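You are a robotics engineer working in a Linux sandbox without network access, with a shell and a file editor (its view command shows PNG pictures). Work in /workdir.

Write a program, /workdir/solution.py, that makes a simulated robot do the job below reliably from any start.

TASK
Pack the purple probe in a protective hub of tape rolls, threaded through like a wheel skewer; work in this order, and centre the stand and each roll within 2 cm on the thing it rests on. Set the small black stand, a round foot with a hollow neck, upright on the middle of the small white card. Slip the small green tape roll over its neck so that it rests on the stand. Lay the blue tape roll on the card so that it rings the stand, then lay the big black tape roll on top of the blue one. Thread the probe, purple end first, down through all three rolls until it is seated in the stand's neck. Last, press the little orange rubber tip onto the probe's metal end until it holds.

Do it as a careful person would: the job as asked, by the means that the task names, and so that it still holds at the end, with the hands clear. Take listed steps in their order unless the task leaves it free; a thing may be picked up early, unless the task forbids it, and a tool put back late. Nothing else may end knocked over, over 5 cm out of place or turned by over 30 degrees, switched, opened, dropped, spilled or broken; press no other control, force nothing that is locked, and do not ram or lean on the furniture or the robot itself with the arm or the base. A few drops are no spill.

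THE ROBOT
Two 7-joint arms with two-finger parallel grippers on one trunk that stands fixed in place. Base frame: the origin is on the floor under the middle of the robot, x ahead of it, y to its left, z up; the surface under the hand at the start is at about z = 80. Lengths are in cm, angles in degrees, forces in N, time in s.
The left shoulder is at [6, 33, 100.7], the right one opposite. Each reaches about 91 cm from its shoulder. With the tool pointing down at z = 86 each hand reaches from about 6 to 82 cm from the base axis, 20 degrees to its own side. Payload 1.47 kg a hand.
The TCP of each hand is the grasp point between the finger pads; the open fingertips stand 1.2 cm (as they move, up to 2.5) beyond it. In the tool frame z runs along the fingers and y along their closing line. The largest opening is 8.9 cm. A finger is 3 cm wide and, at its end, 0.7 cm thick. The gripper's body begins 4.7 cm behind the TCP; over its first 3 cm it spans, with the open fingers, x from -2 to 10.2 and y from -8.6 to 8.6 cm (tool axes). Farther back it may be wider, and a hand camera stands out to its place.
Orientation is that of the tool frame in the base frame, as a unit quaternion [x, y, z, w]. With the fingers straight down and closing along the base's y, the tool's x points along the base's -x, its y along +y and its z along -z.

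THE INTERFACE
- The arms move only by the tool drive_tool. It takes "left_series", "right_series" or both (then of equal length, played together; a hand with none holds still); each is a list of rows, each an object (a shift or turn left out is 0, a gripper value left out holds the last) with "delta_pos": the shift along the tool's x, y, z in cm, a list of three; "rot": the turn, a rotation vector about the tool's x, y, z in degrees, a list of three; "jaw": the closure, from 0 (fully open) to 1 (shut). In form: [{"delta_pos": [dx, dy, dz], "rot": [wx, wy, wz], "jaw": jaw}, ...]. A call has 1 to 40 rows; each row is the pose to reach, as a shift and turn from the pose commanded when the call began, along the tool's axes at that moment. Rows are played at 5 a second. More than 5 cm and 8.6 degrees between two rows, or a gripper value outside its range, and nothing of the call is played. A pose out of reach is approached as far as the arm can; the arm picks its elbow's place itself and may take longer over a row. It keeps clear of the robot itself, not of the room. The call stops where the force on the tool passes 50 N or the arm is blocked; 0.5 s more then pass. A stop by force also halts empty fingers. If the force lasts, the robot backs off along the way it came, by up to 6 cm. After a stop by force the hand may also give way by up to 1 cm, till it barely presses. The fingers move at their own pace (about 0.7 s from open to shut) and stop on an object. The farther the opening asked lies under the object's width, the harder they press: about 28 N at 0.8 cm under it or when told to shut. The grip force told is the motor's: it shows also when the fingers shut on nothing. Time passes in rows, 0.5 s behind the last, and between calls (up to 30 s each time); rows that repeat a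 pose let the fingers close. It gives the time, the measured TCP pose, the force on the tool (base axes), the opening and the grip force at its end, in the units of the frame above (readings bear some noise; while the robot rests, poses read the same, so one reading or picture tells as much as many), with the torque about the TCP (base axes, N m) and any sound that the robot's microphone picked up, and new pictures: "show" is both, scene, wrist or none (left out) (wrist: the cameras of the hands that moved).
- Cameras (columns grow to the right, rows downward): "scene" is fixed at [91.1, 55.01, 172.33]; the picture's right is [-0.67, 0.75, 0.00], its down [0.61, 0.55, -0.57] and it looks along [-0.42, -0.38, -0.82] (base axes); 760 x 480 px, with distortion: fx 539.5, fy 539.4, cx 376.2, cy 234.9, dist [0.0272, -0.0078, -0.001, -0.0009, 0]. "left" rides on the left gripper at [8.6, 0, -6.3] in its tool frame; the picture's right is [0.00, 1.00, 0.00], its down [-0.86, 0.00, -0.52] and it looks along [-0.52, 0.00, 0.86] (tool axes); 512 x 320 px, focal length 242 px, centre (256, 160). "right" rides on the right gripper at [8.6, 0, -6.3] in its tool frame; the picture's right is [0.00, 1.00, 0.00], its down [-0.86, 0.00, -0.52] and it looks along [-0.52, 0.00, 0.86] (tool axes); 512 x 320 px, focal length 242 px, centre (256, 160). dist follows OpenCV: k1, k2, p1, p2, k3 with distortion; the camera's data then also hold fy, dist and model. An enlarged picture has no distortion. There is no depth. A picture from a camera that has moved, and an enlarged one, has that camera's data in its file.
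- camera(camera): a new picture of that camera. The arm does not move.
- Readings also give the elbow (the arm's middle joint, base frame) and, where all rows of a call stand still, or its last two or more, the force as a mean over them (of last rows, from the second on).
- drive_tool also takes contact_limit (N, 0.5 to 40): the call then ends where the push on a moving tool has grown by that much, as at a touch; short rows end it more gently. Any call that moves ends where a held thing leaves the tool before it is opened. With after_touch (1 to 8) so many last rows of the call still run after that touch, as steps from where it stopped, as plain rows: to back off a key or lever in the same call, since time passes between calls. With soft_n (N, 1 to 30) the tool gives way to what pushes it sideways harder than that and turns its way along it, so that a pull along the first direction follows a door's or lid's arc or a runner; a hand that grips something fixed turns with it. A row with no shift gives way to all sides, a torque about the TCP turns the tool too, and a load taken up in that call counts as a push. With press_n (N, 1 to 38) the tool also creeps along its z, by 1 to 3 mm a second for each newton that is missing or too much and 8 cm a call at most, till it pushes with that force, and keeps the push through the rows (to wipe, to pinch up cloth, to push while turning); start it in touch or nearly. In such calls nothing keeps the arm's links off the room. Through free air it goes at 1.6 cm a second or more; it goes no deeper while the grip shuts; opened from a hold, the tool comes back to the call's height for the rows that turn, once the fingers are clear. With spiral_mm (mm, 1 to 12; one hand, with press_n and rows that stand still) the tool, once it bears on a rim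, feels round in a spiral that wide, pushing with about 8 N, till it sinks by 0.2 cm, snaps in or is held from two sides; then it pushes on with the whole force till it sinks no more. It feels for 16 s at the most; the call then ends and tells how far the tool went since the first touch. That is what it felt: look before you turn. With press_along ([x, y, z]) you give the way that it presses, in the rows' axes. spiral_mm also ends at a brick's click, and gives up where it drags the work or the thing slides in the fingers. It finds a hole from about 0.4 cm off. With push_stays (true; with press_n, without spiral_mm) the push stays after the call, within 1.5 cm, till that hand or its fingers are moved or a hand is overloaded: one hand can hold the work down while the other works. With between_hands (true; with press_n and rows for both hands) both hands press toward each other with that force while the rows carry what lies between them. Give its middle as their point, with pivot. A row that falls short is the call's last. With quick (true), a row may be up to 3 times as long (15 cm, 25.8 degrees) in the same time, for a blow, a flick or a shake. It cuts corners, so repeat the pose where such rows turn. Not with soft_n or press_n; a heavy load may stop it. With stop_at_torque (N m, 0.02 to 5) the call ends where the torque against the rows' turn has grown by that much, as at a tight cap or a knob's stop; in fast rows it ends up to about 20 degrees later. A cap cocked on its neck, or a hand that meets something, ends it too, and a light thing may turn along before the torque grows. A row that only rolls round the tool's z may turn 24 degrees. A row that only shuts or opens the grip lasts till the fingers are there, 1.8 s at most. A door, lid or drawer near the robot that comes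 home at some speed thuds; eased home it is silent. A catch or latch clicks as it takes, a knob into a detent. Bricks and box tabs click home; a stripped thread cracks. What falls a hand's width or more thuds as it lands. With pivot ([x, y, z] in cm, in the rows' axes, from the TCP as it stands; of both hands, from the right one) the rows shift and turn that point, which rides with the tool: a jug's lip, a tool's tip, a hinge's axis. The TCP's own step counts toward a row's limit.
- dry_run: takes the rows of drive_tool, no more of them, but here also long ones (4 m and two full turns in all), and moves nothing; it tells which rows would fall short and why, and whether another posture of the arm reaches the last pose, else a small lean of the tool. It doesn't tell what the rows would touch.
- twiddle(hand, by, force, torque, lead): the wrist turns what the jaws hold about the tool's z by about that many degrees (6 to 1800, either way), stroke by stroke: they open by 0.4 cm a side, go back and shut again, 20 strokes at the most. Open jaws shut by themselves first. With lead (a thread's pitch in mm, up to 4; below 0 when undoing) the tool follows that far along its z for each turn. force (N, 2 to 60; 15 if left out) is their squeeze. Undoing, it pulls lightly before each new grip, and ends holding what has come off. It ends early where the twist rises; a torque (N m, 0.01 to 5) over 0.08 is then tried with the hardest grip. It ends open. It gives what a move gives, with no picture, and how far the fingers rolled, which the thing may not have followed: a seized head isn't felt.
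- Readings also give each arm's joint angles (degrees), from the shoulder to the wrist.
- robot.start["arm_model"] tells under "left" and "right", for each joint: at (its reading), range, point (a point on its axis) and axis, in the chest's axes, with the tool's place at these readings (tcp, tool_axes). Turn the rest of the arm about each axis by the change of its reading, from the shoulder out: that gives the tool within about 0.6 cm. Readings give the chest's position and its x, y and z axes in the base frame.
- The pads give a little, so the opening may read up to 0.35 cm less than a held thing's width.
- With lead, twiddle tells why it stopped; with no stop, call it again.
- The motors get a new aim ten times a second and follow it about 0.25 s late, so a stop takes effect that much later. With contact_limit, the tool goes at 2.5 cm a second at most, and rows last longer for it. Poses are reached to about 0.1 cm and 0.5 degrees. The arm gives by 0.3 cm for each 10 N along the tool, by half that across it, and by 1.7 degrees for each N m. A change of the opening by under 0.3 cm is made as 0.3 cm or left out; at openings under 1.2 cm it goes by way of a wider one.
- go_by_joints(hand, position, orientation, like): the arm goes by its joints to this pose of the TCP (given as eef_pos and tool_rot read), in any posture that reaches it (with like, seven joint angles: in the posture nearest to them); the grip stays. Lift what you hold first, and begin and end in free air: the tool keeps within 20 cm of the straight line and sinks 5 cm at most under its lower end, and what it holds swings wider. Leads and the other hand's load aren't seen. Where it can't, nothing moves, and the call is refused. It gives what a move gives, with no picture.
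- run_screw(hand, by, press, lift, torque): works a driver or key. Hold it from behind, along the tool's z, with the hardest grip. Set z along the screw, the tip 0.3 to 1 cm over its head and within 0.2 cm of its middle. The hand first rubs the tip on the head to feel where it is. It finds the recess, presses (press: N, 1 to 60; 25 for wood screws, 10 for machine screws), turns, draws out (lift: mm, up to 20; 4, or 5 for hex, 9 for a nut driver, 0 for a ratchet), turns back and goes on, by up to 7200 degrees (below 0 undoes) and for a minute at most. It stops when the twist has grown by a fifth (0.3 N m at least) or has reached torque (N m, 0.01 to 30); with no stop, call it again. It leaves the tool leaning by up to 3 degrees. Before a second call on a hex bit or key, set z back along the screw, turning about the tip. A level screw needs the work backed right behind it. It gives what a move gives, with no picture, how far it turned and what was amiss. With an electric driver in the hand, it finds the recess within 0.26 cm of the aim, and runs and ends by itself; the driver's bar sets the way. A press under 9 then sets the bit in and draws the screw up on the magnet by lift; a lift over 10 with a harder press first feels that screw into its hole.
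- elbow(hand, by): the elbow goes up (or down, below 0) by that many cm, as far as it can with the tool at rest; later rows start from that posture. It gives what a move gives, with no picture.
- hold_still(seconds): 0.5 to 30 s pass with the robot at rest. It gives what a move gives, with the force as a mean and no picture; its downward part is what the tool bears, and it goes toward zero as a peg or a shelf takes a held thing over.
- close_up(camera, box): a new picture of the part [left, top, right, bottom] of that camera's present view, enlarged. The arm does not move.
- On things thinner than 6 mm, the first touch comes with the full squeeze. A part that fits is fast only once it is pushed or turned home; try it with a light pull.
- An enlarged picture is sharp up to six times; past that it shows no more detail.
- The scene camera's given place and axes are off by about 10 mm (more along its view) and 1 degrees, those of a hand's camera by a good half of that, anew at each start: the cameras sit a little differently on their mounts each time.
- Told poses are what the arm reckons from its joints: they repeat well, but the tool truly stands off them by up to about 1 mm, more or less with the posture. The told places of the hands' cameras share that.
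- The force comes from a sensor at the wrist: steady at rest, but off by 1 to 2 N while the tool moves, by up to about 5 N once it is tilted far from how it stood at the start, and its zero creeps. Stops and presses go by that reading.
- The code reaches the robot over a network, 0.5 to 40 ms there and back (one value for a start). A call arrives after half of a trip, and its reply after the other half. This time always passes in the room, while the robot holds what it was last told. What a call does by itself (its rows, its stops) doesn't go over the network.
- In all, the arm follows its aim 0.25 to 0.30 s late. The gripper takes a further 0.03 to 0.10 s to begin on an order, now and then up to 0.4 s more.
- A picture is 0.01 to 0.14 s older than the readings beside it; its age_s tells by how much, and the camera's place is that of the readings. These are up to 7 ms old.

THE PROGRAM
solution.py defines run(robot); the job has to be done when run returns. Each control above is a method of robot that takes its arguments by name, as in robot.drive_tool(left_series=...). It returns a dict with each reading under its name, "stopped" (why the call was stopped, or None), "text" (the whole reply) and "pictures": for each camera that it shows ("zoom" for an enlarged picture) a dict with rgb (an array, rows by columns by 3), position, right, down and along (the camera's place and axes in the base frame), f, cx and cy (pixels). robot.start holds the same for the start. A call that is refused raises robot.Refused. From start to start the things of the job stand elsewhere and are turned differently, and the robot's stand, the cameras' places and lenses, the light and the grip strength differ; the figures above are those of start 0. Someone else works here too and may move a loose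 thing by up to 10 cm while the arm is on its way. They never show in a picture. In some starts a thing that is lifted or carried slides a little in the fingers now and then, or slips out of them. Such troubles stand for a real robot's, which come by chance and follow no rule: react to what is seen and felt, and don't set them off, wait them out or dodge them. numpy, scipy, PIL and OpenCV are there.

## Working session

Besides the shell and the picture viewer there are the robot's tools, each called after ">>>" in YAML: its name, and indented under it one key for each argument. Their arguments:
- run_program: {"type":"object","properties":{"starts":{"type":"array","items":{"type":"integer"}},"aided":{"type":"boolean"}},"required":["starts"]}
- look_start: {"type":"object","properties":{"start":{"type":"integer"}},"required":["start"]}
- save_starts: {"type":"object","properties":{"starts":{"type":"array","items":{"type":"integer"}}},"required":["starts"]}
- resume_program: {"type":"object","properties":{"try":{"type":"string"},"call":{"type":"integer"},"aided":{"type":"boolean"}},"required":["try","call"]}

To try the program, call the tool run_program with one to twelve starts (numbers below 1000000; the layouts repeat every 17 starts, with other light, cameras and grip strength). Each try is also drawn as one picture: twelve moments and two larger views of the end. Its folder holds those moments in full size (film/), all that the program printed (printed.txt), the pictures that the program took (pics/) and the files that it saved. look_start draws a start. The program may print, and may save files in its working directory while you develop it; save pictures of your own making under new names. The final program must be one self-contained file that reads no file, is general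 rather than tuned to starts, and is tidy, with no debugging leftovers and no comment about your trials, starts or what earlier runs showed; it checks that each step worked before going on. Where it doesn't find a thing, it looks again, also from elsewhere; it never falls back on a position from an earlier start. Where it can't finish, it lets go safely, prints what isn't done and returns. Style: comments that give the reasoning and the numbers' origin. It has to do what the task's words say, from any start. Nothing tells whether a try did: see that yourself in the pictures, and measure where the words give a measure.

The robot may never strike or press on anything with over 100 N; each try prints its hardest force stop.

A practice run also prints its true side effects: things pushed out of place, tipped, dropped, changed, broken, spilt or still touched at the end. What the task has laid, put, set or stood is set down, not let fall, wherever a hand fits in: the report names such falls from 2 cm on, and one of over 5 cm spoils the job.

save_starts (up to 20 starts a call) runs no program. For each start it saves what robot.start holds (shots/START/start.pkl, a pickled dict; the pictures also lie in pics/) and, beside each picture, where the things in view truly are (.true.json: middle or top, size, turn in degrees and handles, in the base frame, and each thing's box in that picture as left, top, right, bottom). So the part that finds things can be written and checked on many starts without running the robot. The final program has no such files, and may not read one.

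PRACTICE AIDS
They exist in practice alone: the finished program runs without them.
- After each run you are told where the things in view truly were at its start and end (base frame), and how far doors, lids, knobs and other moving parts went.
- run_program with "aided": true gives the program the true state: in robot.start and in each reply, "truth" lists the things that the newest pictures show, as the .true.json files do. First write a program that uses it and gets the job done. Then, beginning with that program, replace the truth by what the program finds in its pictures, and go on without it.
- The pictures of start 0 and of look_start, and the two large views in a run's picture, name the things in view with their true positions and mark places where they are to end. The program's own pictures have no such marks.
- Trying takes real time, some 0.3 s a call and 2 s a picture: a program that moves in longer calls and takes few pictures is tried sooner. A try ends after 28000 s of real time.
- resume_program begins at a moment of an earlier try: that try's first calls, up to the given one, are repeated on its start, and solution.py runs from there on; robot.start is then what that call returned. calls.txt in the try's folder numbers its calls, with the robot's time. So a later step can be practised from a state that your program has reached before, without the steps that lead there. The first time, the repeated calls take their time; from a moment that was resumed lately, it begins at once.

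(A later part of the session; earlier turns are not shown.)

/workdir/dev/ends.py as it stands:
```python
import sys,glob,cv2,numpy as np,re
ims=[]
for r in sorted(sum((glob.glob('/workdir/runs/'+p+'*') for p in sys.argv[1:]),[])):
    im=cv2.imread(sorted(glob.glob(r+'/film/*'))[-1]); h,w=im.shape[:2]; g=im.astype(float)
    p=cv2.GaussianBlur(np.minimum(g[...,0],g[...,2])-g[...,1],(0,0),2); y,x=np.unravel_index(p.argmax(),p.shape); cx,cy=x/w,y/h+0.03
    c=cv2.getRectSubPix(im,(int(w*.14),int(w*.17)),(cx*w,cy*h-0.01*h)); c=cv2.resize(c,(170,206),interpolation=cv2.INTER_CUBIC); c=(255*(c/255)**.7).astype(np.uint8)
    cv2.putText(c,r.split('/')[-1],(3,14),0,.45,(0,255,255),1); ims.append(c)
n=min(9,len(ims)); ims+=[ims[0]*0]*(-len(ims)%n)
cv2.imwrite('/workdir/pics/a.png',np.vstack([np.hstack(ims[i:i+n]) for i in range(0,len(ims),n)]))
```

>>> run_program:
  starts: [118,119,120,121,122,123,124,125,126,127,128,129]

```text
start 118: the program ran to its end; ended at 373 s after 181 calls; force stops 0; side effects: none; picture: runs/044_start118/film.png
truly, at the start (base frame, cm): probe stand middle [75.1, 5.5, 82.7], turned -130.0 degrees; test log card middle [54.2, 17.6, 80.0], turned -113.0 degrees; insulating tape middle [64.6, 42.5, 80.9], turned 93.0 degrees; masking tape middle [68.7, 19.9, 81.2], turned 75.0 degrees; duct tape middle [53.0, -44.6, 82.4], turned 162.0 degrees; touch probe middle [50.6, -10.0, 80.8], turned -90.0 degrees; probe stand well top [75.1, 5.5, 80.8], turned -130.0 degrees; rubber tip middle [68.0, -2.0, 81.1], turned -90.0 degrees; plus jog button middle [74.2, 37.3, 85.6], slid to -0.0 (shut 0.0, open 0.4); log button middle [73.7, -23.5, 85.2], slid to -0.0 (shut 0.0, open 0.4); meter switch middle [76.3, -16.7,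 85.7], turned to 60.0 degrees (shut 0.0, open 60.0)
truly, at the end (base frame, cm): probe stand middle [54.2, 17.5, 82.8], turned -124.0 degrees; test log card middle [54.2, 17.6, 80.0], turned -113.0 degrees; insulating tape middle [54.3, 17.2, 82.3], turned 42.0 degrees; masking tape middle [53.9, 17.6, 81.3], turned 43.0 degrees; duct tape middle [54.0, 17.6, 85.0], turned 164.0 degrees; touch probe middle [54.1, 17.6, 87.3], turned -149.0 degrees; probe stand well top [54.2, 17.5, 80.9], turned -124.0 degrees; rubber tip middle [54.1, 17.6, 93.8], turned -36.0 degrees
truly, parts that move: plus jog button slides from 0 (shut) to 4 (open) mm: -0 at the start, -0 to -0 on the way, -0 at the end; log button slides from 0 (shut) to 4 (open) mm: -0 at the start, -0 to -0 on the way, -0 at the end; meter switch turns from 0 (shut) to 60 (open) degrees: 60 at the start, 60 to 60 on the way, 60 at the end; stop knob slides from 0 (shut) to 8 (open) mm: 0 at the start, 0 to 0 on the way, 0 at the end; minus jog button slides from 0 (shut) to 4 (open) mm: -0 at the start, -0 to -0 on the way, -0 at the end; sweep button slides from 0 (shut) to 4 (open) mm: -0 at the start, -0 to -0 on the way, -0 at the end; angle dial turns from -120 (shut) to 120 (open) degrees: 120 at the start, 120 to 120 on the way, 120 at the end; turntable turns from 0 (shut) to 90 (open) degrees: 90 at the start, 90 to 90 on the way, 90 at the end
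set the stand on the card: done
slip the green roll over its neck: done
the blue roll slipped out of the fingers; trying again
lay the blue roll round the stand: not yet
lay the black roll on the blue one: done
seat the probe in the neck: done
press the rubber tip onto the probe: done
All steps are done.

start 119: the program ran to its end; ended at 367 s after 181 calls; force stops 0; side effects: none; picture: runs/044_start119/film.png
truly, at the start (base frame, cm): probe stand middle [69.8, 9.5, 82.7], turned -131.0 degrees; test log card middle [55.7, 7.7, 80.0], turned 77.0 degrees; insulating tape middle [49.7, 24.5, 80.9], turned 8.0 degrees; masking tape middle [60.2, 51.9, 81.2], turned -163.0 degrees; duct tape middle [45.9, -38.3, 82.4], turned 57.0 degrees; touch probe middle [45.6, -10.0, 80.8], turned -90.0 degrees; probe stand well top [69.8, 9.5, 80.8], turned -131.0 degrees; rubber tip middle [63.0, -2.0, 81.1], turned -90.0 degrees; plus jog button middle [69.2, 37.3, 85.6], slid to -0.0 (shut 0.0, open 0.4); minus jog button middle [69.2, 41.3, 85.6], slid to -0.0 (shut 0.0, open 0.4); stop knob middle [74.3, 34.9, 87.9], slid to 0.0 (shut 0.0, open 0.8); meter switch middle [71.3, -16.7, 85.7], turned to 60.0 degrees (shut 0.0, open 60.0); log button middle [68.7, -23.5, 85.2], slid to -0.0 (shut 0.0, open 0.4); sweep button middle [69.2, 45.7, 85.6], slid to -0.0 (shut 0.0, open 0.4)
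truly, at the end (base frame, cm): probe stand middle [55.7, 7.7, 82.8], turned -124.0 degrees; test log card middle [55.7, 7.7, 80.0], turned 77.0 degrees; insulating tape middle [56.1, 7.6, 82.3], turned 0.0 degrees; masking tape middle [55.5, 7.8, 81.3], turned -168.0 degrees; duct tape middle [55.9, 7.8, 85.0], turned 48.0 degrees; touch probe middle [55.6, 7.7, 87.3], turned -45.0 degrees; probe stand well top [55.7, 7.7, 80.9], turned -124.0 degrees
truly, parts that move: plus jog button slides from 0 (shut) to 4 (open) mm: -0 at the start, -0 to -0 on the way, -0 at the end; minus jog button slides from 0 (shut) to 4 (open) mm: -0 at the start, -0 to -0 on the way, -0 at the end; stop knob slides from 0 (shut) to 8 (open) mm: 0 at the start, 0 to 0 on the way, 0 at the end; meter switch turns from 0 (shut) to 60 (open) degrees: 60 at the start, 60 to 60 on the way, 60 at the end; log button slides from 0 (shut) to 4 (open) mm: -0 at the start, -0 to -0 on the way, -0 at the end; sweep button slides from 0 (shut) to 4 (open) mm: -0 at the start, -0 to -0 on the way, -0 at the end; turntable turns from 0 (shut) to 90 (open) degrees: 90 at the start, 90 to 90 on the way, 90 at the end; force plate slides from 0 (shut) to 0 (open) mm: -0 at the start, -0 to -0 on the way, -0 at the end
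set the stand on the card: done
slip the green roll over its neck: done
lay the blue roll round the stand: done
lay the black roll on the blue one: done
seat the probe in the neck: done
press the rubber tip onto the probe: done
All steps are done.

start 120: the program ran to its end; ended at 403 s after 197 calls; force stops 0; side effects: none; picture: runs/044_start120/film.png
truly, at the start (base frame, cm): probe stand middle [57.3, 3.0, 82.7], turned -107.0 degrees; test log card middle [47.8, -10.4, 80.0], turned 159.0 degrees; insulating tape middle [38.9, 8.6, 80.9], turned -64.0 degrees; masking tape middle [51.0, 20.3, 81.2], turned 100.0 degrees; duct tape middle [49.0, -53.9, 82.4], turned -165.0 degrees; touch probe middle [40.6, -20.0, 80.8], turned -90.0 degrees; probe stand well top [57.3, 3.0, 80.8], turned -107.0 degrees; rubber tip middle [58.0, -12.0, 81.1], turned -90.0 degrees; log button middle [63.7, -33.5, 85.2], slid to -0.0 (shut 0.0, open 0.4); meter switch middle [66.3, -26.7, 85.7], turned to 60.0 degrees (shut 0.0, open 60.0); tare button middle [67.5, -31.3, 85.2], slid to -0.0 (shut 0.0, open 0.4); clear button middle [67.5, -35.7, 85.2], slid to -0.0 (shut 0.0, open 0.4); unit dial middle [66.3, -40.3, 85.7], turned to -40.0 degrees (shut -40.0, open 40.0); plus jog button middle [64.2, 27.3, 85.6], slid to -0.0 (shut 0.0, open 0.4); minus jog button middle [64.2, 31.3, 85.6], slid to -0.0 (shut 0.0, open 0.4); stop knob middle [69.3, 24.9, 87.9], slid to 0.0 (shut 0.0, open 0.8)
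truly, at the end (base frame, cm): probe stand middle [47.9, -10.4, 82.8], turned -97.0 degrees; test log card middle [47.8, -10.4, 80.0], turned 159.0 degrees; insulating tape middle [48.1, -10.1, 82.3], turned -65.0 degrees; masking tape middle [47.7, -10.6, 81.3], turned 103.0 degrees; duct tape middle [48.1, -9.9, 85.0], turned -158.0 degrees; touch probe middle [47.8, -10.4, 87.3], turned -31.0 degrees; 20 g test weight middle [64.0, -51.3, 81.9], turned -90.0 degrees; 50 g test weight middle [64.0, -54.1, 82.2], turned -90.0 degrees; log button middle [63.7, -33.5, 85.2], slid to -0.0 (shut 0.0, open 0.4); unit dial middle [66.3, -40.3, 85.7], turned to -40.0 degrees (shut -40.0, open 40.0); 100 g test weight middle [64.0, -57.5, 82.6], turned -90.0 degrees; rubber tip middle [47.8, -10.4, 93.8], turned -71.0 degrees; 200 g test weight middle [64.0, -61.5, 83.1], turned -90.0 degrees; weight block middle [64.0, -56.9, 80.8], turned -90.0 degrees
truly, parts that move: log button slides from 0 (shut) to 4 (open) mm: -0 at the start, -0 to -0 on the way, -0 at the end; meter switch turns from 0 (shut) to 60 (open) degrees: 60 at the start, 60 to 60 on the way, 60 at the end; tare button slides from 0 (shut) to 4 (open) mm: -0 at the start, -0 to -0 on the way, -0 at the end; clear button slides from 0 (shut) to 4 (open) mm: -0 at the start, -0 to -0 on the way, -0 at the end; unit dial turns from -40 (shut) to 40 (open) degrees: -40 at the start, -40 to -40 on the way, -40 at the end; plus jog button slides from 0 (shut) to 4 (open) mm: -0 at the start, -0 to -0 on the way, -0 at the end; minus jog button slides from 0 (shut) to 4 (open) mm: -0 at the start, -0 to -0 on the way, -0 at the end; stop knob slides from 0 (shut) to 8 (open) mm: 0 at the start, 0 to 0 on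 the way, 0 at the end
the stand slipped out of the fingers; trying again
set the stand on the card: done
slip the green roll over its neck: done
lay the blue roll round the stand: done
the black roll slipped out of the fingers; trying again
lay the black roll on the blue one: done
seat the probe in the neck: done
press the rubber tip onto the probe: done
All steps are done.

start 121: the program ran to its end; ended at 485 s after 235 calls; force stops 0; side effects: none; picture: runs/044_start121/film.png
truly, at the start (base frame, cm): probe stand middle [72.5, 26.5, 82.8], turned 88.0 degrees; test log card middle [44.8, 9.5, 80.0], turned -179.0 degrees; insulating tape middle [62.5, 11.2, 80.9], turned -23.0 degrees; masking tape middle [49.4, 27.8, 81.2], turned 111.0 degrees; duct tape middle [45.7, -44.0, 82.4], turned -84.0 degrees; touch probe middle [45.6, -10.0, 80.8], turned -90.0 degrees; probe stand well top [72.6, 26.4, 80.9], turned 88.0 degrees; rubber tip middle [63.0, -2.0, 81.1], turned -90.0 degrees; meter switch middle [71.3, -16.7, 85.7], turned to 60.0 degrees (shut 0.0, open 60.0); log button middle [68.7, -23.5, 85.2], slid to -0.0 (shut 0.0, open 0.4); tare button middle [72.5, -21.3, 85.2], slid to -0.0 (shut 0.0, open 0.4); clear button middle [72.5, -25.7, 85.2], slid to -0.0 (shut 0.0, open 0.4); unit dial middle [71.3, -30.3, 85.7], turned to -40.0 degrees (shut -40.0, open 40.0); plus jog button middle [69.2, 37.3, 85.6], slid to -0.0 (shut 0.0, open 0.4); minus jog button middle [69.2, 41.3, 85.6], slid to -0.0 (shut 0.0, open 0.4); stop knob middle [74.3, 34.9, 87.9], slid to 0.0 (shut 0.0, open 0.8)
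truly, at the end (base frame, cm): probe stand middle [45.0, 9.3, 82.8], turned 80.0 degrees; test log card middle [44.8, 9.5, 80.0], turned -179.0 degrees; insulating tape middle [45.3, 9.2, 82.3], turned -26.0 degrees; masking tape middle [44.7, 9.4, 81.3], turned 113.0 degrees; duct tape middle [45.4, 8.9, 85.0], turned -86.0 degrees; touch probe middle [44.9, 9.4, 87.3], turned -102.0 degrees; rubber tip middle [44.9, 9.4, 93.8], turned -95.0 degrees
truly, parts that move: meter switch turns from 0 (shut) to 60 (open) degrees: 60 at the start, 60 to 60 on the way, 60 at the end; log button slides from 0 (shut) to 4 (open) mm: -0 at the start, -0 to -0 on the way, -0 at the end; tare button slides from 0 (shut) to 4 (open) mm: -0 at the start, -0 to -0 on the way, -0 at the end; clear button slides from 0 (shut) to 4 (open) mm: -0 at the start, -0 to -0 on the way, -0 at the end; unit dial turns from -40 (shut) to 40 (open) degrees: -40 at the start, -40 to -40 on the way, -40 at the end; plus jog button slides from 0 (shut) to 4 (open) mm: -0 at the start, -0 to -0 on the way, -0 at the end; minus jog button slides from 0 (shut) to 4 (open) mm: -0 at the start, -0 to -0 on the way, -0 at the end; stop knob slides from 0 (shut) to 8 (open) mm: 0 at the start, 0 to 0 on the way, 0 at the end
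set the stand on the card: done
slip the green roll over its neck: done
lay the blue roll round the stand: done
lay the black roll on the blue one: done
the probe slipped out of the fingers; trying again
seat the probe in the neck: done
press the rubber tip onto the probe: done
All steps are done.

start 122: the program ran to its end; ended at 335 s after 167 calls; force stops 0; side effects: none; picture: runs/044_start122/film.png
truly, at the start (base frame, cm): probe stand middle [61.9, 7.3, 82.7], turned 26.0 degrees; test log card middle [39.9, -3.5, 80.0], turned 28.0 degrees; insulating tape middle [38.7, 9.3, 80.9], turned 133.0 degrees; masking tape middle [54.2, 35.9, 81.2], turned 4.0 degrees; duct tape middle [43.7, -39.3, 82.4], turned -167.0 degrees; touch probe middle [40.6, -15.0, 80.8], turned -90.0 degrees; probe stand well top [61.9, 7.3, 80.8], turned 26.0 degrees; rubber tip middle [58.0, -7.0, 81.1], turned -90.0 degrees; plus jog button middle [64.2, 32.3, 85.6], slid to -0.0 (shut 0.0, open 0.4); meter switch middle [66.3, -21.7, 85.7], turned to 60.0 degrees (shut 0.0, open 60.0); log button middle [63.7, -28.5, 85.2], slid to -0.0 (shut 0.0, open 0.4); minus jog button middle [64.2, 36.3, 85.6], slid to -0.0 (shut 0.0, open 0.4); stop knob middle [69.3, 29.9, 87.9], slid to 0.0 (shut 0.0, open 0.8); tare button middle [67.5, -26.3, 85.2], slid to -0.0 (shut 0.0, open 0.4)
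truly, at the end (base frame, cm): probe stand middle [40.2, -3.6, 82.8], turned 29.0 degrees; test log card middle [39.9, -3.5, 80.0], turned 28.0 degrees; insulating tape middle [40.3, -3.7, 82.3], turned 132.0 degrees; masking tape middle [39.8, -3.5, 81.3], turned 0.0 degrees; duct tape middle [40.6, -3.7, 85.0], turned -168.0 degrees; touch probe middle [40.2, -3.8, 87.3], turned -64.0 degrees; go button middle [64.2, 48.7, 85.6], slid to -0.0 (shut 0.0, open 0.4); home button middle [64.2, 44.7, 85.6], slid to -0.0 (shut 0.0, open 0.4); sweep button middle [64.2, 40.7, 85.6], slid to -0.0 (shut 0.0, open 0.4); minus jog button middle [64.2, 36.3, 85.6], slid to -0.0 (shut 0.0, open 0.4); 100 g test weight middle [64.0, -52.5, 82.6], turned -90.0 degrees; 50 g test weight middle [64.0, -49.1, 82.2], turned -90.0 degrees; 20 g test weight middle [64.0, -46.3, 81.9], turned -90.0 degrees; 200 g test weight middle [64.0, -56.5, 83.1], turned -90.0 degrees; plus jog button middle [64.2, 32.3, 85.6], slid to -0.0 (shut 0.0, open 0.4); weight block middle [64.0, -51.9, 80.8], turned -90.0 degrees
truly, parts that move: plus jog button slides from 0 (shut) to 4 (open) mm: -0 at the start, -0 to -0 on the way, -0 at the end; meter switch turns from 0 (shut) to 60 (open) degrees: 60 at the start, 60 to 60 on the way, 60 at the end; log button slides from 0 (shut) to 4 (open) mm: -0 at the start, -0 to -0 on the way, -0 at the end; minus jog button slides from 0 (shut) to 4 (open) mm: -0 at the start, -0 to -0 on the way, -0 at the end; stop knob slides from 0 (shut) to 8 (open) mm: 0 at the start, 0 to 0 on the way, 0 at the end; tare button slides from 0 (shut) to 4 (open) mm: -0 at the start, -0 to -0 on the way, -0 at the end; go button slides from 0 (shut) to 4 (open)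 mm: -0 at the start, -0 to -0 on the way, -0 at the end; home button slides from 0 (shut) to 4 (open) mm: -0 at the start, -0 to -0 on the way, -0 at the end
set the stand on the card: done
slip the green roll over its neck: done
lay the blue roll round the stand: done
lay the black roll on the blue one: done
seat the probe in the neck: done
press the rubber tip onto the probe: done
All steps are done.

start 123: the program ran to its end; ended at 342 s after 174 calls; force stops 0; side effects: none; picture: runs/044_start123/film.png
truly, at the start (base frame, cm): probe stand middle [63.0, 12.7, 82.7], turned -66.0 degrees; test log card middle [46.6, 4.4, 80.0], turned 107.0 degrees; insulating tape middle [55.6, 28.4, 80.9], turned -40.0 degrees; masking tape middle [49.6, 43.9, 81.2], turned -132.0 degrees; duct tape middle [48.5, -19.3, 82.4], turned -82.0 degrees; touch probe middle [40.6, -10.0, 80.8], turned -90.0 degrees; probe stand well top [63.0, 12.7, 80.8], turned -66.0 degrees; rubber tip middle [58.0, -2.0, 81.1], turned -90.0 degrees; meter switch middle [66.3, -16.7, 85.7], turned to 60.0 degrees (shut 0.0, open 60.0); plus jog button middle [64.2, 37.3, 85.6], slid to -0.0 (shut 0.0, open 0.4); log button middle [63.7, -23.5, 85.2], slid to -0.0 (shut 0.0, open 0.4); minus jog button middle [64.2, 41.3, 85.6], slid to -0.0 (shut 0.0, open 0.4); sweep button middle [64.2, 45.7, 85.6], slid to -0.0 (shut 0.0, open 0.4); stop knob middle [69.3, 34.9, 87.9], slid to 0.0 (shut 0.0, open 0.8); tare button middle [67.5, -21.3, 85.2], slid to -0.0 (shut 0.0, open 0.4); home button middle [64.2, 49.7, 85.6], slid to -0.0 (shut 0.0, open 0.4)
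truly, at the end (base frame, cm): probe stand middle [46.6, 4.3, 82.8], turned -66.0 degrees; test log card middle [46.6, 4.4, 80.0], turned 107.0 degrees; insulating tape middle [47.0, 4.2, 82.3], turned -45.0 degrees; masking tape middle [46.4, 4.2, 81.3], turned -132.0 degrees; duct tape middle [46.9, 4.4, 85.0], turned -76.0 degrees; touch probe middle [46.6, 4.1, 87.3], turned -45.0 degrees; home button middle [64.2, 49.7, 85.6], slid to -0.0 (shut 0.0, open 0.4); sweep button middle [64.2, 45.7, 85.6], slid to -0.0 (shut 0.0, open 0.4); go button middle [64.2, 53.7, 85.6], slid to -0.0 (shut 0.0, open 0.4); minus jog button middle [64.2, 41.3, 85.6], slid to -0.0 (shut 0.0, open 0.4); plus jog button middle [64.2, 37.3, 85.6], slid to -0.0 (shut 0.0, open 0.4); 100 g test weight middle [64.0, -47.5, 82.6], turned -90.0 degrees; 50 g test weight middle [64.0, -44.1, 82.2], turned -90.0 degrees; 20 g test weight middle [64.0, -41.3, 81.9], turned -90.0 degrees; 500 g test weight middle [63.5, -60.0, 83.1], turned -90.0 degrees; weight block middle [64.0, -46.9, 80.8], turned -90.0 degrees
truly, parts that move: meter switch turns from 0 (shut) to 60 (open) degrees: 60 at the start, 60 to 60 on the way, 60 at the end; plus jog button slides from 0 (shut) to 4 (open) mm: -0 at the start, -0 to -0 on the way, -0 at the end; log button slides from 0 (shut) to 4 (open) mm: -0 at the start, -0 to -0 on the way, -0 at the end; minus jog button slides from 0 (shut) to 4 (open) mm: -0 at the start, -0 to -0 on the way, -0 at the end; sweep button slides from 0 (shut) to 4 (open) mm: -0 at the start, -0 to -0 on the way, -0 at the end; stop knob slides from 0 (shut) to 8 (open) mm: 0 at the start, 0 to 0 on the way, 0 at the end; tare button slides from 0 (shut) to 4 (open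) mm: -0 at the start, -0 to -0 on the way, -0 at the end; home button slides from 0 (shut) to 4 (open) mm: -0 at the start, -0 to -0 on the way, -0 at the end
set the stand on the card: done
slip the green roll over its neck: done
lay the blue roll round the stand: done
lay the black roll on the blue one: done
seat the probe in the neck: done
press the rubber tip onto the probe: done
All steps are done.

start 124: the program ran to its end; ended at 340 s after 172 calls; force stops 0; side effects: none; picture: runs/044_start124/film.png
truly, at the start (base frame, cm): probe stand middle [69.5, -1.4, 82.7], turned 80.0 degrees; test log card middle [51.6, 3.2, 80.0], turned -73.0 degrees; insulating tape middle [62.0, 26.2, 80.9], turned 18.0 degrees; masking tape middle [47.5, 18.0, 81.2], turned -102.0 degrees; duct tape middle [47.7, -31.5, 82.4], turned -128.0 degrees; touch probe middle [45.6, -20.0, 80.8], turned -90.0 degrees; probe stand well top [69.5, -1.4, 80.8], turned 80.0 degrees; plus jog button middle [69.2, 27.3, 85.6], slid to -0.0 (shut 0.0, open 0.4); minus jog button middle [69.2, 31.3, 85.6], slid to -0.0 (shut 0.0, open 0.4); stop knob middle [74.3, 24.9, 87.9], slid to 0.0 (shut 0.0, open 0.8); sweep button middle [69.2, 35.7, 85.6], slid to -0.0 (shut 0.0, open 0.4); rubber tip middle [63.0, -12.0, 81.1], turned -90.0 degrees; home button middle [69.2, 39.7, 85.6], slid to -0.0 (shut 0.0, open 0.4); speed dial middle [73.9, 37.3, 86.1], turned to 40.0 degrees (shut -40.0, open 40.0); angle dial middle [78.1, 30.7, 86.1], turned to 120.0 degrees (shut -120.0, open 120.0); go button middle [69.2, 43.7, 85.6], slid to -0.0 (shut 0.0, open 0.4)
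truly, at the end (base frame, cm): probe stand middle [51.5, 3.2, 82.8], turned 81.0 degrees; test log card middle [51.6, 3.2, 80.0], turned -73.0 degrees; insulating tape middle [51.8, 3.0, 82.3], turned 29.0 degrees; masking tape middle [51.3, 3.2, 81.3], turned -96.0 degrees; duct tape middle [51.3, 3.2, 85.0], turned -123.0 degrees; touch probe middle [51.6, 3.2, 87.3], turned 121.0 degrees
truly, parts that move: plus jog button slides from 0 (shut) to 4 (open) mm: -0 at the start, -0 to -0 on the way, -0 at the end; minus jog button slides from 0 (shut) to 4 (open) mm: -0 at the start, -0 to -0 on the way, -0 at the end; stop knob slides from 0 (shut) to 8 (open) mm: 0 at the start, 0 to 0 on the way, 0 at the end; sweep button slides from 0 (shut) to 4 (open) mm: -0 at the start, -0 to -0 on the way, -0 at the end; home button slides from 0 (shut) to 4 (open) mm: -0 at the start, -0 to -0 on the way, -0 at the end; speed dial turns from -40 (shut) to 40 (open) degrees: 40 at the start, 40 to 40 on the way, 40 at the end; angle dial turns from -120 (shut) to 120 (open) degrees: 120 at the start, 120 to 120 on the way, 120 at the end; go button slides from 0 (shut) to 4 (open) mm: -0 at the start, -0 to -0 on the way, -0 at the end
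set the stand on the card: done
slip the green roll over its neck: done
lay the blue roll round the stand: done
lay the black roll on the blue one: done
seat the probe in the neck: done
press the rubber tip onto the probe: done
All steps are done.

start 125: the program ran to its end; ended at 429 s after 221 calls; force stops 0; side effects: none; picture: runs/044_start125/film.png
truly, at the start (base frame, cm): probe stand middle [66.1, 2.2, 82.7], turned 19.0 degrees; test log card middle [44.3, -7.4, 80.0], turned -172.0 degrees; insulating tape middle [48.5, 12.3, 80.9], turned 50.0 degrees; masking tape middle [50.6, 27.4, 81.2], turned 67.0 degrees; duct tape middle [38.9, -46.9, 82.4], turned 93.0 degrees; touch probe middle [40.6, -15.0, 80.8], turned -90.0 degrees; probe stand well top [66.1, 2.2, 80.8], turned 19.0 degrees; rubber tip middle [58.0, -7.0, 81.1], turned -90.0 degrees; meter switch middle [66.3, -21.7, 85.7], turned to 60.0 degrees (shut 0.0, open 60.0); log button middle [63.7, -28.5, 85.2], slid to -0.0 (shut 0.0, open 0.4); plus jog button middle [64.2, 32.3, 85.6], slid to -0.0 (shut 0.0, open 0.4); tare button middle [67.5, -26.3, 85.2], slid to -0.0 (shut 0.0, open 0.4); stop knob middle [69.3, 29.9, 87.9], slid to 0.0 (shut 0.0, open 0.8); clear button middle [67.5, -30.7, 85.2], slid to -0.0 (shut 0.0, open 0.4); unit dial middle [66.3, -35.3, 85.7], turned to -40.0 degrees (shut -40.0, open 40.0)
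truly, at the end (base frame, cm): probe stand middle [44.3, -7.4, 82.8], turned 15.0 degrees; test log card middle [44.3, -7.4, 80.0], turned -172.0 degrees; insulating tape middle [44.5, -7.6, 82.3], turned 47.0 degrees; masking tape middle [44.1, -7.4, 81.3], turned 75.0 degrees; duct tape middle [44.5, -7.0, 85.0], turned 98.0 degrees; touch probe middle [44.3, -7.6, 87.3], turned -60.0 degrees; 100 g test weight middle [64.0, -52.5, 82.6], turned -90.0 degrees; 50 g test weight middle [64.0, -49.1, 82.2], turned -90.0 degrees; 20 g test weight middle [64.0, -46.3, 81.9], turned -90.0 degrees; 200 g test weight middle [64.0, -56.5, 83.1], turned -90.0 degrees; weight block middle [64.0, -51.9, 80.8], turned -90.0 degrees; unit dial middle [66.3, -35.3, 85.7], turned to -40.0 degrees (shut -40.0, open 40.0)
truly, parts that move: meter switch turns from 0 (shut) to 60 (open) degrees: 60 at the start, 60 to 60 on the way, 60 at the end; log button slides from 0 (shut) to 4 (open) mm: -0 at the start, -0 to -0 on the way, -0 at the end; plus jog button slides from 0 (shut) to 4 (open) mm: -0 at the start, -0 to -0 on the way, -0 at the end; tare button slides from 0 (shut) to 4 (open) mm: -0 at the start, -0 to -0 on the way, -0 at the end; stop knob slides from 0 (shut) to 8 (open) mm: 0 at the start, 0 to 0 on the way, 0 at the end; clear button slides from 0 (shut) to 4 (open) mm: -0 at the start, -0 to -0 on the way, -0 at the end; unit dial turns from -40 (shut) to 40 (open) degrees: -40 at the start, -40 to -40 on the way, -40 at the end; go button slides from 0 (shut) to 4 (open) mm: -0 at the start, -0 to -0 on the way, -0 at the end
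set the stand on the card: done
slip the green roll over its neck: done
lay the blue roll round the stand: done
lay the black roll on the blue one: done
seat the probe in the neck: not yet
seat the probe in the neck: done
press the rubber tip onto the probe: done
All steps are done.

start 126: the program ran to its end; ended at 308 s after 160 calls; force stops 0; side effects: none; picture: runs/044_start126/film.png
truly, at the start (base frame, cm): probe stand middle [62.0, 6.7, 82.7], turned 70.0 degrees; test log card middle [41.4, -2.7, 80.0], turned -73.0 degrees; insulating tape middle [46.2, 16.0, 80.9], turned -137.0 degrees; masking tape middle [44.0, 35.7, 81.2], turned 147.0 degrees; duct tape middle [50.1, -46.1, 82.4], turned -144.0 degrees; touch probe middle [40.6, -20.0, 80.8], turned -90.0 degrees; probe stand well top [62.0, 6.7, 80.8], turned 70.0 degrees; rubber tip middle [58.0, -12.0, 81.1], turned -90.0 degrees; meter switch middle [66.3, -26.7, 85.7], turned to 60.0 degrees (shut 0.0, open 60.0); log button middle [63.7, -33.5, 85.2], slid to -0.0 (shut 0.0, open 0.4); plus jog button middle [64.2, 27.3, 85.6], slid to -0.0 (shut 0.0, open 0.4); tare button middle [67.5, -31.3, 85.2], slid to -0.0 (shut 0.0, open 0.4); minus jog button middle [64.2, 31.3, 85.6], slid to -0.0 (shut 0.0, open 0.4); sweep button middle [64.2, 35.7, 85.6], slid to -0.0 (shut 0.0, open 0.4); clear button middle [67.5, -35.7, 85.2], slid to -0.0 (shut 0.0, open 0.4); stop knob middle [69.3, 24.9, 87.9], slid to 0.0 (shut 0.0, open 0.8)
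truly, at the end (base frame, cm): probe stand middle [41.4, -2.8, 82.8], turned 71.0 degrees; test log card middle [41.4, -2.7, 80.0], turned -73.0 degrees; insulating tape middle [41.5, -2.9, 82.3], turned -143.0 degrees; masking tape middle [41.2, -2.7, 81.3], turned 144.0 degrees; duct tape middle [42.1, -2.5, 85.0], turned -139.0 degrees; touch probe middle [41.3, -2.9, 87.3], turned -58.0 degrees; go button middle [64.2, 43.7, 85.6], slid to -0.0 (shut 0.0, open 0.4); home button middle [64.2, 39.7, 85.6], slid to -0.0 (shut 0.0, open 0.4); sweep button middle [64.2, 35.7, 85.6], slid to -0.0 (shut 0.0, open 0.4); 20 g test weight middle [64.0, -51.3, 81.9], turned -90.0 degrees; 50 g test weight middle [64.0, -54.1, 82.2], turned -90.0 degrees; log button middle [63.7, -33.5, 85.2], slid to -0.0 (shut 0.0, open 0.4); unit dial middle [66.3, -40.3, 85.7], turned to -40.0 degrees (shut -40.0, open 40.0); 100 g test weight middle [64.0, -57.5, 82.6], turned -90.0 degrees; minus jog button middle [64.2, 31.3, 85.6], slid to -0.0 (shut 0.0, open 0.4); 200 g test weight middle [64.0, -61.5, 83.1], turned -90.0 degrees
truly, parts that move: meter switch turns from 0 (shut) to 60 (open) degrees: 60 at the start, 60 to 60 on the way, 60 at the end; log button slides from 0 (shut) to 4 (open) mm: -0 at the start, -0 to -0 on the way, -0 at the end; plus jog button slides from 0 (shut) to 4 (open) mm: -0 at the start, -0 to -0 on the way, -0 at the end; tare button slides from 0 (shut) to 4 (open) mm: -0 at the start, -0 to -0 on the way, -0 at the end; minus jog button slides from 0 (shut) to 4 (open) mm: -0 at the start, -0 to -0 on the way, -0 at the end; sweep button slides from 0 (shut) to 4 (open) mm: -0 at the start, -0 to -0 on the way, -0 at the end; clear button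 slides from 0 (shut) to 4 (open) mm: -0 at the start, -0 to -0 on the way, -0 at the end; stop knob slides from 0 (shut) to 8 (open) mm: 0 at the start, 0 to 0 on the way, 0 at the end
set the stand on the card: done
slip the green roll over its neck: done
lay the blue roll round the stand: done
lay the black roll on the blue one: done
seat the probe in the neck: done
press the rubber tip onto the probe: done
All steps are done.

start 127: the program ran to its end; ended at 338 s after 166 calls; force stops 0; side effects: none; picture: runs/044_start127/film.png
truly, at the start (base frame, cm): probe stand middle [75.1, -7.0, 82.7], turned 80.0 degrees; test log card middle [56.0, 23.0, 80.0], turned 97.0 degrees; insulating tape middle [56.2, 12.5, 80.9], turned -169.0 degrees; masking tape middle [51.2, 43.7, 81.2], turned 15.0 degrees; duct tape middle [53.8, -44.5, 82.4], turned -139.0 degrees; touch probe middle [50.6, -10.0, 80.8], turned -90.0 degrees; probe stand well top [75.1, -7.0, 80.8], turned 80.0 degrees; plus jog button middle [74.2, 37.3, 85.6], slid to -0.0 (shut 0.0, open 0.4)
truly, at the end (base frame, cm): probe stand middle [56.1, 23.1, 82.8], turned 120.0 degrees; test log card middle [56.0, 23.0, 80.0], turned 97.0 degrees; insulating tape middle [56.3, 23.2, 82.3], turned -163.0 degrees; masking tape middle [55.8, 23.1, 81.3], turned 17.0 degrees; duct tape middle [55.7, 23.0, 85.0], turned -74.0 degrees; touch probe middle [56.1, 23.1, 87.3], turned -166.0 degrees; probe stand well top [56.1, 23.1, 80.9], turned 120.0 degrees; rubber tip middle [56.1, 23.1, 93.8], turned -94.0 degrees
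truly, parts that move: plus jog button slides from 0 (shut) to 4 (open) mm: -0 at the start, -0 to -0 on the way, -0 at the end; stop knob slides from 0 (shut) to 8 (open) mm: 0 at the start, 0 to 0 on the way, 0 at the end; minus jog button slides from 0 (shut) to 4 (open) mm: -0 at the start, -0 to -0 on the way, -0 at the end; angle dial turns from -120 (shut) to 120 (open) degrees: 120 at the start, 120 to 120 on the way, 120 at the end; turntable turns from 0 (shut) to 90 (open) degrees: 90 at the start, 90 to 90 on the way, 90 at the end; force plate slides from 0 (shut) to 0 (open) mm: -0 at the start, -0 to -0 on the way, -0 at the end; go button slides from 0 (shut) to 4 (open) mm: -0 at the start, -0 to -0 on the way, -0 at the end; sweep button slides from 0 (shut) to 4 (open) mm: -0 at the start, -0 to -0 on the way, -0 at the end
set the stand on the card: done
slip the green roll over its neck: done
lay the blue roll round the stand: done
lay the black roll on the blue one: done
seat the probe in the neck: done
press the rubber tip onto the probe: done
All steps are done.

start 128: the program ran to its end; ended at 367 s after 174 calls; force stops 0; side effects: none; picture: runs/044_start128/film.png
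truly, at the start (base frame, cm): probe stand middle [66.8, 2.8, 82.7], turned -78.0 degrees; test log card middle [44.8, 9.9, 80.0], turned 121.0 degrees; insulating tape middle [53.6, 37.5, 80.9], turned -33.0 degrees; masking tape middle [38.4, 48.5, 81.2], turned 101.0 degrees; duct tape middle [50.0, -43.6, 82.4], turned 119.0 degrees; touch probe middle [40.6, -15.0, 80.8], turned -90.0 degrees; probe stand well top [66.8, 2.8, 80.8], turned -78.0 degrees; rubber tip middle [58.0, -7.0, 81.1], turned -90.0 degrees; meter switch middle [66.3, -21.7, 85.7], turned to 60.0 degrees (shut 0.0, open 60.0); log button middle [63.7, -28.5, 85.2], slid to -0.0 (shut 0.0, open 0.4); plus jog button middle [64.2, 32.3, 85.6], slid to -0.0 (shut 0.0, open 0.4); minus jog button middle [64.2, 36.3, 85.6], slid to -0.0 (shut 0.0, open 0.4); tare button middle [67.5, -26.3, 85.2], slid to -0.0 (shut 0.0, open 0.4); stop knob middle [69.3, 29.9, 87.9], slid to 0.0 (shut 0.0, open 0.8); clear button middle [67.5, -30.7, 85.2], slid to -0.0 (shut 0.0, open 0.4); sweep button middle [64.2, 40.7, 85.6], slid to -0.0 (shut 0.0, open 0.4)
truly, at the end (base frame, cm): probe stand middle [44.8, 9.9, 82.8], turned -74.0 degrees; test log card middle [44.8, 9.9, 80.0], turned 121.0 degrees; insulating tape middle [44.4, 9.9, 82.3], turned -82.0 degrees; masking tape middle [45.0, 10.0, 81.3], turned 105.0 degrees; duct tape middle [45.1, 10.0, 85.0], turned 120.0 degrees; touch probe middle [44.8, 9.9, 87.3], turned -44.0 degrees; probe stand well top [44.8, 9.9, 80.9], turned -74.0 degrees; go button middle [64.2, 48.7, 85.6], slid to -0.0 (shut 0.0, open 0.4); home button middle [64.2, 44.7, 85.6], slid to -0.0 (shut 0.0, open 0.4); sweep button middle [64.2, 40.7, 85.6], slid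 to -0.0 (shut 0.0, open 0.4); minus jog button middle [64.2, 36.3, 85.6], slid to -0.0 (shut 0.0, open 0.4); 100 g test weight middle [64.0, -52.5, 82.6], turned -90.0 degrees; 50 g test weight middle [64.0, -49.1, 82.2], turned -90.0 degrees; 20 g test weight middle [64.0, -46.3, 81.9], turned -90.0 degrees; 200 g test weight middle [64.0, -56.5, 83.1], turned -90.0 degrees; rubber tip middle [44.8, 9.9, 93.8], turned -84.0 degrees
truly, parts that move: meter switch turns from 0 (shut) to 60 (open) degrees: 60 at the start, 60 to 60 on the way, 60 at the end; log button slides from 0 (shut) to 4 (open) mm: -0 at the start, -0 to -0 on the way, -0 at the end; plus jog button slides from 0 (shut) to 4 (open) mm: -0 at the start, -0 to -0 on the way, -0 at the end; minus jog button slides from 0 (shut) to 4 (open) mm: -0 at the start, -0 to -0 on the way, -0 at the end; tare button slides from 0 (shut) to 4 (open) mm: -0 at the start, -0 to -0 on the way, -0 at the end; stop knob slides from 0 (shut) to 8 (open) mm: 0 at the start, 0 to 0 on the way, 0 at the end; clear button slides from 0 (shut) to 4 (open) mm: -0 at the start, -0 to -0 on the way, -0 at the end; sweep button slides from 0 (shut) to 4 (open) mm: -0 at the start, -0 to -0 on the way, -0 at the end
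set the stand on the card: done
slip the green roll over its neck: done
lay the blue roll round the stand: done
lay the black roll on the blue one: done
seat the probe in the neck: done
press the rubber tip onto the probe: done
All steps are done.

start 129: the program ran to its end; ended at 365 s after 185 calls; force stops 0; side effects: none; picture: runs/044_start129/film.png
truly, at the start (base frame, cm): probe stand middle [69.1, -4.1, 82.7], turned -85.0 degrees; test log card middle [50.0, 6.7, 80.0], turned 163.0 degrees; insulating tape middle [61.0, 24.1, 80.9], turned 174.0 degrees; masking tape middle [60.4, 39.8, 81.2], turned -41.0 degrees; duct tape middle [45.3, -28.6, 82.4], turned 91.0 degrees; touch probe middle [45.6, -10.0, 80.8], turned -90.0 degrees; probe stand well top [69.1, -4.1, 80.8], turned -85.0 degrees; rubber tip middle [63.0, -2.0, 81.1], turned -90.0 degrees; log button middle [68.7, -23.5, 85.2], slid to -0.0 (shut 0.0, open 0.4); meter switch middle [71.3, -16.7, 85.7], turned to 60.0 degrees (shut 0.0, open 60.0); tare button middle [72.5, -21.3, 85.2], slid to -0.0 (shut 0.0, open 0.4); clear button middle [72.5, -25.7, 85.2], slid to -0.0 (shut 0.0, open 0.4); unit dial middle [71.3, -30.3, 85.7], turned to -40.0 degrees (shut -40.0, open 40.0); plus jog button middle [69.2, 37.3, 85.6], slid to -0.0 (shut 0.0, open 0.4); stop knob middle [74.3, 34.9, 87.9], slid to 0.0 (shut 0.0, open 0.8); minus jog button middle [69.2, 41.3, 85.6], slid to -0.0 (shut 0.0, open 0.4)
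truly, at the end (base frame, cm): probe stand middle [50.0, 6.7, 82.8], turned -93.0 degrees; test log card middle [50.0, 6.7, 80.0], turned 163.0 degrees; insulating tape middle [50.3, 6.8, 82.3], turned 171.0 degrees; masking tape middle [49.7, 6.7, 81.3], turned -44.0 degrees; duct tape middle [50.0, 6.7, 85.0], turned 98.0 degrees; touch probe middle [50.0, 6.7, 87.3], turned -134.0 degrees
truly, parts that move: log button slides from 0 (shut) to 4 (open) mm: -0 at the start, -0 to -0 on the way, -0 at the end; meter switch turns from 0 (shut) to 60 (open) degrees: 60 at the start, 60 to 60 on the way, 60 at the end; tare button slides from 0 (shut) to 4 (open) mm: -0 at the start, -0 to -0 on the way, -0 at the end; clear button slides from 0 (shut) to 4 (open) mm: -0 at the start, -0 to -0 on the way, -0 at the end; unit dial turns from -40 (shut) to 40 (open) degrees: -40 at the start, -40 to -40 on the way, -40 at the end; plus jog button slides from 0 (shut) to 4 (open) mm: -0 at the start, -0 to -0 on the way, -0 at the end; stop knob slides from 0 (shut) to 8 (open) mm: 0 at the start, 0 to 0 on the way, 0 at the end; minus jog button slides from 0 (shut) to 4 (open) mm: -0 at the start, -0 to -0 on the way, -0 at the end
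set the stand on the card: done
slip the green roll over its neck: done
lay the blue roll round the stand: done
lay the black roll on the blue one: done
seat the probe in the neck: done
press the rubber tip onto the probe: done
All steps are done.
```

```bash
cd /workdir; ls; ls runs | tail -5; wc -l dev/src/*; python3 dev/ends.py 044; cd dev; python3 t_goes.py ../runs/044_*
```

```text
dev
pics
runs
shots
solution.py
start0
044_start125
044_start126
044_start127
044_start128
044_start129
  120 dev/src/a_geometry.py
  154 dev/src/b_things.py
  161 dev/src/c_vision.py
  131 dev/src/d_spot.py
  243 dev/src/e_arm.py
  332 dev/src/f_cell.py
  476 dev/src/g_job.py
 1617 total
044_start118 r lean 15 drift [ 0.04  0.11] miss [ 0.04  0.10 -0.01] 
044_start118 r lean 15 drift [-0.00  0.06] miss [-0.03  0.07 -0.94] HIT
044_start119 r lean  0 drift [-0.03 -0.06] miss [-0.02 -0.02 -1.02] HIT
044_start120 r lean  0 drift [-0.21 -0.01] miss [-0.18 -0.06 -0.97] HIT
044_start121 l lean  0 drift [-0.18 -0.06] miss [-0.12 -0.07 -0.96] HIT
044_start122 r lean  0 drift [-0.26  0.17] miss [-0.25  0.12 -1.00] HIT
044_start123 r lean  0 drift [-0.07 -0.04] miss [-0.05  0.00 -1.02] HIT
044_start124 r lean  0 drift [ 0.03 -0.21] miss [-0.03 -0.21 -1.06] HIT
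044_start125 r lean  0 drift [-0.18  0.09] miss [-0.15  0.04 -0.08] 
044_start125 r lean  0 drift [-0.06  0.04] miss [ 0.01  0.10 -0.13] 
044_start125 r lean  0 drift [-0.12  0.01] miss [-0.00  0.03 -0.09] 
044_start125 r lean  1 drift [-0.21  0.07] miss [-0.26  0.13 -0.94] HIT
044_start126 r lean  0 drift [-0.14  0.11] miss [-0.18  0.14 -0.95] HIT
044_start127 l lean 15 drift [ 0.07 -0.03] miss [ 0.09 -0.01 -0.93] HIT
044_start128 r lean  0 drift [-0.12  0.09] miss [-0.12  0.10 -1.03] HIT
044_start129 l lean  0 drift [-0.14 -0.12] miss [-0.16 -0.13 -1.00] HIT
```

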